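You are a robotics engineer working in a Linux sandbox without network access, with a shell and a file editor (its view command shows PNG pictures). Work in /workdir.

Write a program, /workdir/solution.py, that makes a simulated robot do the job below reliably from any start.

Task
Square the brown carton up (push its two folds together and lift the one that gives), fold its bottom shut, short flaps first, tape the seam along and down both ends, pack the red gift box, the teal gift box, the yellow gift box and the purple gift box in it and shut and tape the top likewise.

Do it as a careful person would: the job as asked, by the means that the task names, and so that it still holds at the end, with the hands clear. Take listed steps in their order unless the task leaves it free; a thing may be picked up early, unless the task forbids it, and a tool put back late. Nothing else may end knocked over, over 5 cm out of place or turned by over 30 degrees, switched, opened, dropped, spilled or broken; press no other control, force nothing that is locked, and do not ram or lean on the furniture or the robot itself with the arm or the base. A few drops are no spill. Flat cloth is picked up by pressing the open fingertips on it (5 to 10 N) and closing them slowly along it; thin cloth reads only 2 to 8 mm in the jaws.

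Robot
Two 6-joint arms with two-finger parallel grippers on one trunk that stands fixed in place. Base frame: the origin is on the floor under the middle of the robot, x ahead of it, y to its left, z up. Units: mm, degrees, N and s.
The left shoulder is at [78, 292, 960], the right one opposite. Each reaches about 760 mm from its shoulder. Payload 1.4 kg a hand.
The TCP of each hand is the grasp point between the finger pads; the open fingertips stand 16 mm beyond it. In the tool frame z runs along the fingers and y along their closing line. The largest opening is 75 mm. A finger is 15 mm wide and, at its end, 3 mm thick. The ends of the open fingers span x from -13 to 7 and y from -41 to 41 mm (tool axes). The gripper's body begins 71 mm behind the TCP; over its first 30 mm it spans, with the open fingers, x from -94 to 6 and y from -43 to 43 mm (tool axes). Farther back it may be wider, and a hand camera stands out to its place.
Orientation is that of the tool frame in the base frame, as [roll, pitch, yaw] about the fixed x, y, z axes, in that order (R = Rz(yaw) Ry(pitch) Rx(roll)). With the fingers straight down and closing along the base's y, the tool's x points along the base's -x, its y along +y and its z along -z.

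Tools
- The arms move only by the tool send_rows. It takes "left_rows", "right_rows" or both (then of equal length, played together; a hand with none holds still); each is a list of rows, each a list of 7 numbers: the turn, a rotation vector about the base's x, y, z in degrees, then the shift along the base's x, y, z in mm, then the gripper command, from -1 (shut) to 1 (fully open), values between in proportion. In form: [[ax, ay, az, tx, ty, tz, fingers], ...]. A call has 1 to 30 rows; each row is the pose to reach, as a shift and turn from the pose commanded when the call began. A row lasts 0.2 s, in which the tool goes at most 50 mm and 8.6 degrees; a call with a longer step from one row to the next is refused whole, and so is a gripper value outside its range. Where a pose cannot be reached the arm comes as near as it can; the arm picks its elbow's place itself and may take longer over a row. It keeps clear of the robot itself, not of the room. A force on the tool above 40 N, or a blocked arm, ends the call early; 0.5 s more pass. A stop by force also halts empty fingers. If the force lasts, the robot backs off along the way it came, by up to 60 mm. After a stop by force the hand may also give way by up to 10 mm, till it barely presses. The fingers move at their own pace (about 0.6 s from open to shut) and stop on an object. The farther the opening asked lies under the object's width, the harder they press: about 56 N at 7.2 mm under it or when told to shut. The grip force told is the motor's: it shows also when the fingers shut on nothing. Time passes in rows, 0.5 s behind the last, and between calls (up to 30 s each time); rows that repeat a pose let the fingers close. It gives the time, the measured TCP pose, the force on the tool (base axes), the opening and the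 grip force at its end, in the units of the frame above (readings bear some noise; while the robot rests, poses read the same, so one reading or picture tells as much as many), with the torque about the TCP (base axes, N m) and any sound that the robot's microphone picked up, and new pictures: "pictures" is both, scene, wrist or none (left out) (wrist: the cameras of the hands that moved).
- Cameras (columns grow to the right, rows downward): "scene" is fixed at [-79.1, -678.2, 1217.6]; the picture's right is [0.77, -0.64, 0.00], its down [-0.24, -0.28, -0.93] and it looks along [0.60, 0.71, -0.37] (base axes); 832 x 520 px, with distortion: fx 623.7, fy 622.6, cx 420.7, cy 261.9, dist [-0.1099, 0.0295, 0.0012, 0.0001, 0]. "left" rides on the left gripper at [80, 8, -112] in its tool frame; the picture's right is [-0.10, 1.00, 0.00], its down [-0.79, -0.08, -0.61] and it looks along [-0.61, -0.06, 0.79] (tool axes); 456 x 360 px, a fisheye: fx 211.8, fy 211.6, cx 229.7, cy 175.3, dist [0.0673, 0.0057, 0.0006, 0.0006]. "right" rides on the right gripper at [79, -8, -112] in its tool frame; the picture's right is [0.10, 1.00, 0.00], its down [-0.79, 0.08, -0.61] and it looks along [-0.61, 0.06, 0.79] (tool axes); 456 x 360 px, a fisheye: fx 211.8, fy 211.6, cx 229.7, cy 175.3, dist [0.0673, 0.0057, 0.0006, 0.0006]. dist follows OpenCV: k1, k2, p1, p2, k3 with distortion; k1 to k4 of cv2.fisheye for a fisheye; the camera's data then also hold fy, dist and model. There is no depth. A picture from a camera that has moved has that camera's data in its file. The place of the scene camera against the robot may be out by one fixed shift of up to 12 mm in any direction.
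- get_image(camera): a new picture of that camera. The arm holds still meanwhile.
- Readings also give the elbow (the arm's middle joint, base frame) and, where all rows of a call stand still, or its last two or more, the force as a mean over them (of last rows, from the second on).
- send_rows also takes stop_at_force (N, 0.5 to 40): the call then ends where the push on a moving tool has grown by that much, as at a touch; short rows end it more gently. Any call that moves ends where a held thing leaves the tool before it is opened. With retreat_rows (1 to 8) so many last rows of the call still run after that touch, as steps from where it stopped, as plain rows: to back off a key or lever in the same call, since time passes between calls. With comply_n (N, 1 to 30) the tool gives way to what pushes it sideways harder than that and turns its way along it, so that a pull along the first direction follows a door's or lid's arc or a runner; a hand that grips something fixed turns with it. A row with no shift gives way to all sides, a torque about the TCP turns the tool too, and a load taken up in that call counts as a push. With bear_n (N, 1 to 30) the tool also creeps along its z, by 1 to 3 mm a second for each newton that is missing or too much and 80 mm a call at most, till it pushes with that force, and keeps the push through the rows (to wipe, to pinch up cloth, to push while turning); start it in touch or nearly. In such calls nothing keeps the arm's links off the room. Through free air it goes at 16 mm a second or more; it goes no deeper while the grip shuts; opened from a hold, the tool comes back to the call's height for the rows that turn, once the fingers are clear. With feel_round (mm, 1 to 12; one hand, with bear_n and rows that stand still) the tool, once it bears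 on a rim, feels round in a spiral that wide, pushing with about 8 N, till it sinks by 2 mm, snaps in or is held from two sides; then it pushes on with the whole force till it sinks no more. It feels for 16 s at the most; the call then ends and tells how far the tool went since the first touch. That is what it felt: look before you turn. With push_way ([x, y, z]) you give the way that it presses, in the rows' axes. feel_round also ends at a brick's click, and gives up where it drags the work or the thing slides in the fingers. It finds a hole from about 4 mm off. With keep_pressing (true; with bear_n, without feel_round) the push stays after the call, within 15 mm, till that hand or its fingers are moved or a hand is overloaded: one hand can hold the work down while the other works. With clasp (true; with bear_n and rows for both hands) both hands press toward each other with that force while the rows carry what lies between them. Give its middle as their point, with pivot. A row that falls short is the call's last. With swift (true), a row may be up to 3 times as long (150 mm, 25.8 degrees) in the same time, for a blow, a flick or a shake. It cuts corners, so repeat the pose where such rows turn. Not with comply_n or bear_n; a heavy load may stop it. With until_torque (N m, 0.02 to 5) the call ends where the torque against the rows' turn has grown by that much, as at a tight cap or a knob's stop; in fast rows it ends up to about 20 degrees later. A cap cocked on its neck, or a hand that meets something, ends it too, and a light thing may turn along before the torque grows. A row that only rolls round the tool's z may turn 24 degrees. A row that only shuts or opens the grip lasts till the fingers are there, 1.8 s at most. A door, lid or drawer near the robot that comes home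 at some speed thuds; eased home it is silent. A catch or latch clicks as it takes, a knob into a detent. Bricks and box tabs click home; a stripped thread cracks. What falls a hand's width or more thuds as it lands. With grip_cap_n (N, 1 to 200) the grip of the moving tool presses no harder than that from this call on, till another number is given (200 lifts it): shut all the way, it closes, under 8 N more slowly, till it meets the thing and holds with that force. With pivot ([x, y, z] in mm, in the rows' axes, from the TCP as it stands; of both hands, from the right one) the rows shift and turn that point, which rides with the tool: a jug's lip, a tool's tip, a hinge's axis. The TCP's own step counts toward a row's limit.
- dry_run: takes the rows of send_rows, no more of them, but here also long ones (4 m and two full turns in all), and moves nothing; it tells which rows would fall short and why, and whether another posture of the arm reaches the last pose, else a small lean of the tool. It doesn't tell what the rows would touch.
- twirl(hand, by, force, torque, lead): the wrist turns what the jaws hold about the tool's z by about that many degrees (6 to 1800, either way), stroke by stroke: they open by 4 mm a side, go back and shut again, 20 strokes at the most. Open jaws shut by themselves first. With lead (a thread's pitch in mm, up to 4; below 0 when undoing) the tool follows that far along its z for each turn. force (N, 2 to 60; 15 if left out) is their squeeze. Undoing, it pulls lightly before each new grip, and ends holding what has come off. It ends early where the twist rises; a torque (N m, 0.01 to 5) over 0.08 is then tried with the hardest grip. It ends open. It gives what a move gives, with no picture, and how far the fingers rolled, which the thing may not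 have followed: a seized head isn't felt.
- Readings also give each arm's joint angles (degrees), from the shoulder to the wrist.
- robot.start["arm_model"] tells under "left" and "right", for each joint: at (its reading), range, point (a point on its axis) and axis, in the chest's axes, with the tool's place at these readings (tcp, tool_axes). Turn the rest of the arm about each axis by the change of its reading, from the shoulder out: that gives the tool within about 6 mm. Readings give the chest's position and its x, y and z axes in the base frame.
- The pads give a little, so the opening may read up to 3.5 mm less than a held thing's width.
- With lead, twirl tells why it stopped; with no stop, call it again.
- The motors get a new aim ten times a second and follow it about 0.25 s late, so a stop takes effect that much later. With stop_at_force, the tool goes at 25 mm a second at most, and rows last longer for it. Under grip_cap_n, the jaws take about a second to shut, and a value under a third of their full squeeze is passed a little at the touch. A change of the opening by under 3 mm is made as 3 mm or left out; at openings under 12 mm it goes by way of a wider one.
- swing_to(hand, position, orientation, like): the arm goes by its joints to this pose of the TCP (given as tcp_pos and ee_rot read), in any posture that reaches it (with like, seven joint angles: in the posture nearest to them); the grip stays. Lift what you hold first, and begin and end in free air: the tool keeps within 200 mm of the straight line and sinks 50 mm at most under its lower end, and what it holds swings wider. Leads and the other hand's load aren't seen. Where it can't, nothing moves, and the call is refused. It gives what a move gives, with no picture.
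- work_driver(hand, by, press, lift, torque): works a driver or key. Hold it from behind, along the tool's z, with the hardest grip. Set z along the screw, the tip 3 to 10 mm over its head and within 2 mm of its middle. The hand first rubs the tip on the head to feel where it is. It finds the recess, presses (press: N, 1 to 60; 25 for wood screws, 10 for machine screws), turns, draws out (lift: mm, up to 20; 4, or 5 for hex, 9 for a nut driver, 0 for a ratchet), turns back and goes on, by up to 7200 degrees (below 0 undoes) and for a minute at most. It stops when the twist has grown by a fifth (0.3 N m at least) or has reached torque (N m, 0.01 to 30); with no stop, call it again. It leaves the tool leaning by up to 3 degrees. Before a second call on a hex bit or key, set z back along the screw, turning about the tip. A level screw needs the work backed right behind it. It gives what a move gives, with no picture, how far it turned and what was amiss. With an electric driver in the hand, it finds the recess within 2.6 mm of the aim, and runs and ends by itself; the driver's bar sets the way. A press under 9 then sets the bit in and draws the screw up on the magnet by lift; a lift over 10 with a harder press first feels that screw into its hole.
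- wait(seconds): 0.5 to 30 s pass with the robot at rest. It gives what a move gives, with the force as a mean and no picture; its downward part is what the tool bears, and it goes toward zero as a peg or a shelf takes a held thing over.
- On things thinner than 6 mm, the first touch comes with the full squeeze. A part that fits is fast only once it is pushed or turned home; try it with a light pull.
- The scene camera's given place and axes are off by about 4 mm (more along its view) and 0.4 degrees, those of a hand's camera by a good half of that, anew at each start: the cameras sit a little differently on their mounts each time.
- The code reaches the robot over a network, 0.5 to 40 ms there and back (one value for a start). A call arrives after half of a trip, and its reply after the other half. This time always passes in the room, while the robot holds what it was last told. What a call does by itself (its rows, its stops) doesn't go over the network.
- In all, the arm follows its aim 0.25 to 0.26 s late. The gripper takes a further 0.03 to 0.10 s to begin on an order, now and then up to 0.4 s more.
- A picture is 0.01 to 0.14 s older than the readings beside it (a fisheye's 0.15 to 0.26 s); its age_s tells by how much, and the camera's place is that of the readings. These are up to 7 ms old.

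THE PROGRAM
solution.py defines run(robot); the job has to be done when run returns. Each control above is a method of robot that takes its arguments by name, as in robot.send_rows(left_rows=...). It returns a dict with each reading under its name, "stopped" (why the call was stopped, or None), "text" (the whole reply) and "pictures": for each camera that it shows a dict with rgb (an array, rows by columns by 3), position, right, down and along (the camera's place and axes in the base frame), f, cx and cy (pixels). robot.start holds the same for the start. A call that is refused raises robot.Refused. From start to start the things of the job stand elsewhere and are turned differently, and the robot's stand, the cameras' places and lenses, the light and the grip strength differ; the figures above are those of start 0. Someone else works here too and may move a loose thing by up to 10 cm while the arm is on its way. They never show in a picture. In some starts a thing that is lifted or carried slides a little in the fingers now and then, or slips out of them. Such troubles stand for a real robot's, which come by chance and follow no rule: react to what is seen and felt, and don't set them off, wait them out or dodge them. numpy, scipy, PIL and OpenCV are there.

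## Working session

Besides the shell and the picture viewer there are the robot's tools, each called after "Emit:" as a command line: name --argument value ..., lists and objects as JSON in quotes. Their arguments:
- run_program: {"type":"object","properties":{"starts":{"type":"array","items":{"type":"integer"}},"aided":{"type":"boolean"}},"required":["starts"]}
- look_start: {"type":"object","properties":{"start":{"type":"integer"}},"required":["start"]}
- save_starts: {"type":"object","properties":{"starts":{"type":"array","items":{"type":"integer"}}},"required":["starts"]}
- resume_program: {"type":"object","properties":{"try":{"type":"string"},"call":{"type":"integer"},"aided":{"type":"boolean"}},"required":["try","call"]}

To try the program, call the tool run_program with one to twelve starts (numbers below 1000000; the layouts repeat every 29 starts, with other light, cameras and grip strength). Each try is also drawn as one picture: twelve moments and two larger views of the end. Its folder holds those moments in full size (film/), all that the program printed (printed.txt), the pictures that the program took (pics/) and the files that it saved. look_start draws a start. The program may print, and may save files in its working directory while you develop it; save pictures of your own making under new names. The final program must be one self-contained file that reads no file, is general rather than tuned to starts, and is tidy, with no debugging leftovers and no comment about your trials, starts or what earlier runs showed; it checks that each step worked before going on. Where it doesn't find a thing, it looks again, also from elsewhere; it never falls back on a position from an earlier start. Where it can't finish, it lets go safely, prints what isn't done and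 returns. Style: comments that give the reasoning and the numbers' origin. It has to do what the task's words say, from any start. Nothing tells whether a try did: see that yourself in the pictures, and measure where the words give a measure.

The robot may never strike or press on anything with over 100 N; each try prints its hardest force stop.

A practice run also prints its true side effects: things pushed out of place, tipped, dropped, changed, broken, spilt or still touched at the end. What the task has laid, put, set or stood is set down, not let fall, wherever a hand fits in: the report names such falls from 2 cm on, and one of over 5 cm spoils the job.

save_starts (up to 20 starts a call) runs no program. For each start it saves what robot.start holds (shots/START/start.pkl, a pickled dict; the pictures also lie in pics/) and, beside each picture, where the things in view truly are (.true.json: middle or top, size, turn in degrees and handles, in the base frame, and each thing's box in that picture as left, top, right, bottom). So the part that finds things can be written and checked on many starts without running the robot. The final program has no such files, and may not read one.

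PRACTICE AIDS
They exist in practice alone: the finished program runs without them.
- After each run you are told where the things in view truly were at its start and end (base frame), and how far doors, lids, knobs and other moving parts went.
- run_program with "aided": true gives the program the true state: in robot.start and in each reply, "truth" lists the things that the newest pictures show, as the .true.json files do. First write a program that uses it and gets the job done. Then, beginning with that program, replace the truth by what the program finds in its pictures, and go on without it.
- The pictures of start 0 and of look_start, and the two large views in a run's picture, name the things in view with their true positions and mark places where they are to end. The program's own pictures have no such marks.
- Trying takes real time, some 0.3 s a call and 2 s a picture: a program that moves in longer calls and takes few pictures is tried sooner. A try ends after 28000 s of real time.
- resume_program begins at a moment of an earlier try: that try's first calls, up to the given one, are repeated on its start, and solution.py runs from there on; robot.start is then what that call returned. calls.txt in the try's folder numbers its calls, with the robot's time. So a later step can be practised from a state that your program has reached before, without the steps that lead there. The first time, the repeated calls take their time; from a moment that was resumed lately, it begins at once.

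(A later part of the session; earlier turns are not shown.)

```bash
cd /workdir; wc -l src/*.py dev/*.py; cat dev/exp.py; cat dev/harness.py; cat dev/t.sh dev/s.sh
```

```text
   308 src/a_geometry.py
   243 src/b_motion.py
   130 src/c_things.py
   301 src/d_vision.py
   224 src/e_eyes.py
   780 src/f_steps.py
    21 dev/all.py
    52 dev/base.py
    10 dev/build.py
    62 dev/calfit.py
    22 dev/calfit2.py
    22 dev/col.py
    10 dev/crop.py
    41 dev/em.py
    50 dev/em2.py
    18 dev/em3.py
    21 dev/em4.py
     9 dev/end.py
     9 dev/exp.py
    68 dev/fake.py
    15 dev/gs.py
    27 dev/gs2.py
    19 dev/gs3.py
    20 dev/gs4.py
     7 dev/gunkin.py
   143 dev/harness.py
   174 dev/job.py
    31 dev/kin.py
    25 dev/lay.py
     6 dev/layouts.py
  2143 dev/lib.py
    32 dev/map.py
    14 dev/mont.py
    11 dev/ov.py
    15 dev/overlay.py
    87 dev/plan.py
    16 dev/prof.py
    41 dev/rig0.py
   155 dev/rig1.py
    15 dev/some.py
     9 dev/t1.py
     6 dev/t10.py
     9 dev/t2.py
    10 dev/t3.py
     7 dev/t4.py
     8 dev/t5.py
     4 dev/t6.py
    13 dev/t7.py
    31 dev/t8.py
    15 dev/t9.py
    13 dev/truecam.py
    75 dev/vw.py
    10 dev/w.py
    29 dev/wide.py
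  5636 total
FIRST,LAST_=None,"open"
def run(robot):
    job=begin(robot); P=plan(job); names=[n for n,_ in P]; PEEK[0]=True; SAVE[0]=True
    k=names.index(job.next) if hasattr(job,'next') else names.index('short') if job.box else 0
    try:
        for n,f in P[k:]:
            note('==',n); f(); job.next=(names+['end'])[names.index(n)+1]; keep(job,n)
            if n==LAST_: break
    except Trouble as t: note('TROUBLE',t); job.eyes.peek('scene','right','left')
# ================================================================ DEV HARNESS
import pickle,sys
np.set_printoptions(precision=1,suppress=True,linewidth=220)
_out=None; CALL=[0]; JOB=[None]
I=lambda v:'('+','.join(str(int(round(x))) for x in v)+')'
def _f(a):
    if isinstance(a,(float,np.floating)): return f'{a:.1f}'
    if isinstance(a,(tuple,list)) and not hasattr(a,'_fields'): return '['+' '.join(x if isinstance(x,str) else f'{x:.2f}'.rstrip('0').rstrip('.') if isinstance(x,float) else _f(x) for x in a)+']'
    return str(a)
def note(*a):
    global _out
    if _out is None: _out=open('say.txt','w')
    print(*map(_f,a),file=_out,flush=True)
TRUTH={}; LAST=[]
def _truth(r):
    for t in r.get('truth',[]): TRUTH[t['name']]=dict(t,call=CALL[0])
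def lagtxt(s,h):
    (p,R),(q,S)=TOLD[h].forward(s.sent[h]),TOLD[h].forward(s.reading(h)); a=norm(rotvec(R@S.T))
    return f' L{norm(p-q):.0f}/{a:.0f}' if a>11 or norm(p-q)>60 else ''
def _log(s):
    CALL[0]+=1; r=s.reply; b=JOB[0].box if JOB[0] else None; _truth(r)
    if not hasattr(s,'_last'): s._last={}
    out=[]
    for h in SIDE:
        w=s.way[h]
        if s._last.get(h) is w and norm(s._last[h+'p']-s.at(h))<2: continue
        s._last[h]=w; s._last[h+'p']=s.at(h); L=(lambda v:v@b.axes) if b else (lambda v:v)
        out.append(f"{h[0]}{I(b.local(s.at(h)) if b else s.at(h))} e{I(L(s.at(h)-w.at))} F{I(L(s.push(h)))} o{s.width(h):.0f}"+lagtxt(s,h))
    note(CALL[0],f"{r['clock']:.0f}s",*out,r['stopped'] or '',r.get('heard',''))
Arms.log=_log
def state(r):
    T={t['name']:t for t in r.get('truth',[])}; out=[]
    for n,t in T.items():
        if 'now' in t and (abs(t['now'])>1.5) and not any(k in n for k in('back wall','left wall')): out.append(''.join(w[0] for w in n.split()[2:]).upper()+f"={t['now']:.0f}")
    if 'brown carton left wall' in T and 'brown carton right wall' in T:
        a,b=[np.array(T[f'brown carton {s} wall']['centre']) for s in('left','right')]; out.append(I((a+b)/2)+f'y{heading(b-a):.0f}')
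    if 'brown carton' in T: out.append(f"t{T['brown carton']['tilt']}")
    b=JOB[0].box if JOB[0] else None
    for n,t in T.items():
        if 'gift box' in n and b is not None and abs(b.local(np.array(t['centre']))[:2]/[115,80]).max()<1: out.append(n[0]+I(b.local(np.array(t['centre'])))+f"{wrap(t['yaw']-b.yaw,90):.0f}/{t['tilt']:.0f}")
    note('     ',*sorted(out))
class Spy:
    "counts calls and notes the truth"
    def __init__(s,r): s.r=r; s.start=r.start; s.Refused=r.Refused; _truth(r.start)
    def __getattr__(s,k): return getattr(s.r,k)
    def get_image(s,camera): r=s.r.get_image(camera=camera); CALL[0]+=1; _truth(r); s.last=r; return r
PEEK=[False]
def _peek(s,*cams):
    if FAKE or not PEEK[0]: return
    for c in cams or ('scene',): r=s.robot.get_image(camera=c)
    state(r)
Eyes.peek=_peek
def taken(e,name,picture,joints):
    if FAKE or not SAVE[0]: return
    pickle.dump((name,picture,joints,np.vstack([e.arms.body(h) for h in SIDE])+[0,0,0,3],dict(TRUTH),enc(JOB[0].box),enc({k:v for k,v in e.__dict__.items() if k not in('robot','arms','cameras')})),open(f'take{CALL[0]}.pkl','wb'))
SAVE=[True]
def seen(e,best,views):
    b=best[1]; draw(f'look{CALL[0]}.png',3,1.2,things=[e.carton_thing(b,(0,)*8)] if b else None); T={n[13:]:t for n,t in TRUTH.items() if n.startswith('brown carton') and t['call']>CALL[0]-3}
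    note('LOOK',round(100*best[0]),b and np.array(b.pose()),b and ('up' if b.upright else 'lying'))
    if b and 'left wall' in T and 'right wall' in T:
        p,q=[np.array(T[f'{k} wall']['centre']) for k in('left','right')]; note('   err',b.centre-(p+q)/2,wrap(b.yaw-heading(q-p),180),'corner',T['right wall']['now'],*[''.join(w[0] for w in n.split()).upper()+f"={t['now']:.0f}" for n,t in T.items() if 'flap' in n and abs(t['now'])>1.5])
def enc(v):
    if isinstance(v,Arm): return ('@arm',v.hand)
    if hasattr(v,'_fields'): return ('@',type(v).__name__,[enc(x) for x in v])
    if isinstance(v,dict): return {k:enc(x) for k,x in v.items()}
    if isinstance(v,list): return [enc(x) for x in v]
    if type(v).__module__==enc.__module__ and hasattr(v,'__dict__'): return ('@',type(v).__name__,enc(v.__dict__))
    return v
def dec(v,arms=None):
    if isinstance(v,tuple) and v and isinstance(v[0],str) and v[0]=='@arm': return arms[v[1]]
    if isinstance(v,tuple) and v and isinstance(v[0],str) and v[0]=='@':
        c=globals()[v[1]]
        if isinstance(v[2],list): return c(*[dec(x,arms) for x in v[2]])
        o=c.__new__(c); o.__dict__.update(dec(v[2],arms))
        if c is Block: o.__init__(o.centre,o.axes,2*o.half)
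        return o
    if isinstance(v,dict): return {k:dec(x,arms) for k,x in v.items()}
    if isinstance(v,list): return [dec(x,arms) for x in v]
    return v
def _key(r): return np.array([r['clock'],*r['right_tcp_pos'],*r['left_tcp_pos']])
def keep(job,tag=''):
    if FAKE: return
    job.arms.wait(.5); note('=== KEPT',tag,'at call',CALL[0])
    a={k:v for k,v in job.arms.__dict__.items() if k not in('robot','reply','_last','model')}; e={k:v for k,v in job.eyes.__dict__.items() if k not in('robot','arms')}
    j={k:v for k,v in job.__dict__.items() if k not in('arms','eyes')}; m={h:(job.arms[h].offset.value,job.arms[h].mounting.value) for h in SIDE}
    for f in ('/workdir/dev/st/'+'_'.join(map(str,_key(job.arms.reply))),'state.pkl'): pickle.dump((enc(a),enc(e),enc(j),CALL[0],TRUTH,m),open(f,'wb'))
def load_state(job,f):
    a,e,j,CALL[0],T,m=pickle.load(open(f,'rb')); job.arms.__dict__.update(dec(a)); job.eyes.__dict__.update(dec(e,job.arms)); job.__dict__.update(dec(j)); TRUTH.update(T); JOB[0]=job
    for h in SIDE: job.arms[h].offset.value[:],job.arms[h].mounting.value[:]=m[h]
def begin(robot):
    "a Job, at the start or at a kept moment"
    spy=Spy(robot)
    if robot.start['clock']<1: JOB[0]=Job(spy); return JOB[0]
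    spy.start=dict(robot.start,pictures=pickle.load(open('/workdir/shots/0/start.pkl','rb'))['pictures']); job=Job(spy)
    me=_key(job.arms.reply); d,f=min((abs(np.array(f.split('_'),float)-me).max(),f) for f in os.listdir('/workdir/dev/st'))
    assert d<2,'no state'
    load_state(job,'/workdir/dev/st/'+f); return job
FAKE=False
def why(arm,stops,R,point,opening,cost):
    note('why',arm.hand,float(cost),R.T[[0,2]].round(2).tolist())
    for k,s in enumerate(stops):
        q,m=arm.inverse(s.at-s.turn@R@point,s.turn@R); b=arm.body(q,opening); c=[clearance(b[TIPS:],[x]) for x in s.blocks]+[60]
        note('  ',k,I(s.at),I(q),f'm{m:.0f}',f'c{min(c):.0f}@{np.argmin(c)}',f'n{clearance(b[FINGERS:],s.near):.0f}')
WHY=[False]

def draw(name='/workdir/dev/z.png',cols=4,k=1,V=None,things=None):
    if FAKE: return
    V,things,edges=V or LAST[0],things or LAST[1],LAST[2]; ims=[]
    for v in V:
        im=cv2.resize(np.clip(v.image*165*(.6+.4*v.usable[...,None]),0,255).astype(np.uint8),None,fx=k,fy=k,interpolation=cv2.INTER_CUBIC)
        for t in things:
            b=t.blocks(); i,l,_,_=outline(v,b,[x for u in things if u is not t for x in u.blocks()])
            if len(i):
                for u in v.project(placed(b,i,l)): cv2.circle(im,tuple(((u+.5)*k-.5).round().astype(int)),1,(255,0,255),-1)
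        for e in edges:
            if e.view is v:
                for u in e.found: cv2.circle(im,tuple(((u+.5)*k-.5).round().astype(int)),1,(0,255,0),-1)
        ims.append(cv2.resize(im,(int(456*k),int(360*k)),interpolation=cv2.INTER_AREA))
    while len(ims)%cols: ims.append(ims[0]*0)
    cv2.imwrite(name.replace('.png','.jpg') if name[0]!='/' else name,np.vstack([np.hstack(ims[j:j+cols]) for j in range(0,len(ims),cols)])[...,::-1])
def top_view(V,z=TABLE,s=2.,what=None):
    x,y=np.meshgrid(np.arange(950,200,-s),np.arange(480,-800,-s),indexing='ij'); P=np.stack([x,y,0*x+z],-1); A=[]
    for v in V:
        uv=v.project(P); im=sample(v.image if what is None else v.colour(what),uv).reshape(x.shape+(-1,)); im[sample(v.usable,uv)<.5]=np.nan; A.append(im)
    return np.nan_to_num(np.nanmedian(A,0))

def flat_truth(T):
    C={n[13:]:np.array(t['centre'],float) for n,t in T.items() if n.startswith('brown carton ') and 'centre' in t and 'inside' not in n}
    f=Carton.lying(0,0,0,FLAT).panels(); key={'left':(SHORT,-1),'right':(SHORT,1),'back':(LONG,1),'front':(LONG,-1)}
    A=[];B=[]
    for n,c in C.items():
        w=n.split(); A.append(f[(0 if w[1]=='wall' else 1 if w[1]=='bottom' else -1,*key[w[0]])].centre); B.append(c)
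    A,B=np.array(A),np.array(B); return least_squares(lambda p:((A@yawed(p[2]).T+[p[0],p[1],0])-B)[:,:2].ravel(),[450,-100,-80]).x
def report(eyes,views,flat,things):
    for h in SIDE: note(h,eyes.arms[h].offset.value,eyes.arms[h].mounting.value,eyes.cameras[h].error.value)
    note('scene',eyes.cameras['scene'].error.value,'edge',eyes.edge,'strays',[int(norm(v.stray.value*[7,7,7,1,1,1])) for v in views])
    note('fits',int(100*flat.fit),{n:int(100*t.fit) for n,t in things.items()},'card',things['card'].pose.value)
    if 'brown carton' in TRUTH:
        out=['flat',flat.pose.value-flat_truth(TRUTH)]
        for n,t in things.items():
            T=TRUTH.get({'gun':'red tape gun','gift':'gift board','tape':'tape board'}.get(n,n+' gift box'))
            if T: p=T['centre']+(n=='gun')*yawed(T['yaw'])@[36.5,7.5,0]; out+=[n,np.r_[t.pose.value[:2]-p[:2],wrap(t.pose.value[2]-T['yaw'],90)]]
        note(*out)
#!/bin/sh
# t.sh run start n : tail of a log
grep -v "^search\|locate\|^check\|^travel\|^choose" /workdir/runs/$1_start$2/say.txt | sed 's/ [prty](-\?[0-9]*,-\?[0-9]*,-[0-9]*)[-0-9/]*//g; s/ [BFLR]BF=9[0-9]//g;s/ RW=9[0-2]//' | cut -c1-${4:-170} | tail -${3:-30}
cat $(ls -d /workdir/runs/* | tail -1)/say.txt | sed -E 's/ ?[A-Z]{3}=-?0\.[0-9]//g; s/ ?(BW|LW)=[0-9.]+//g' | uniq
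```

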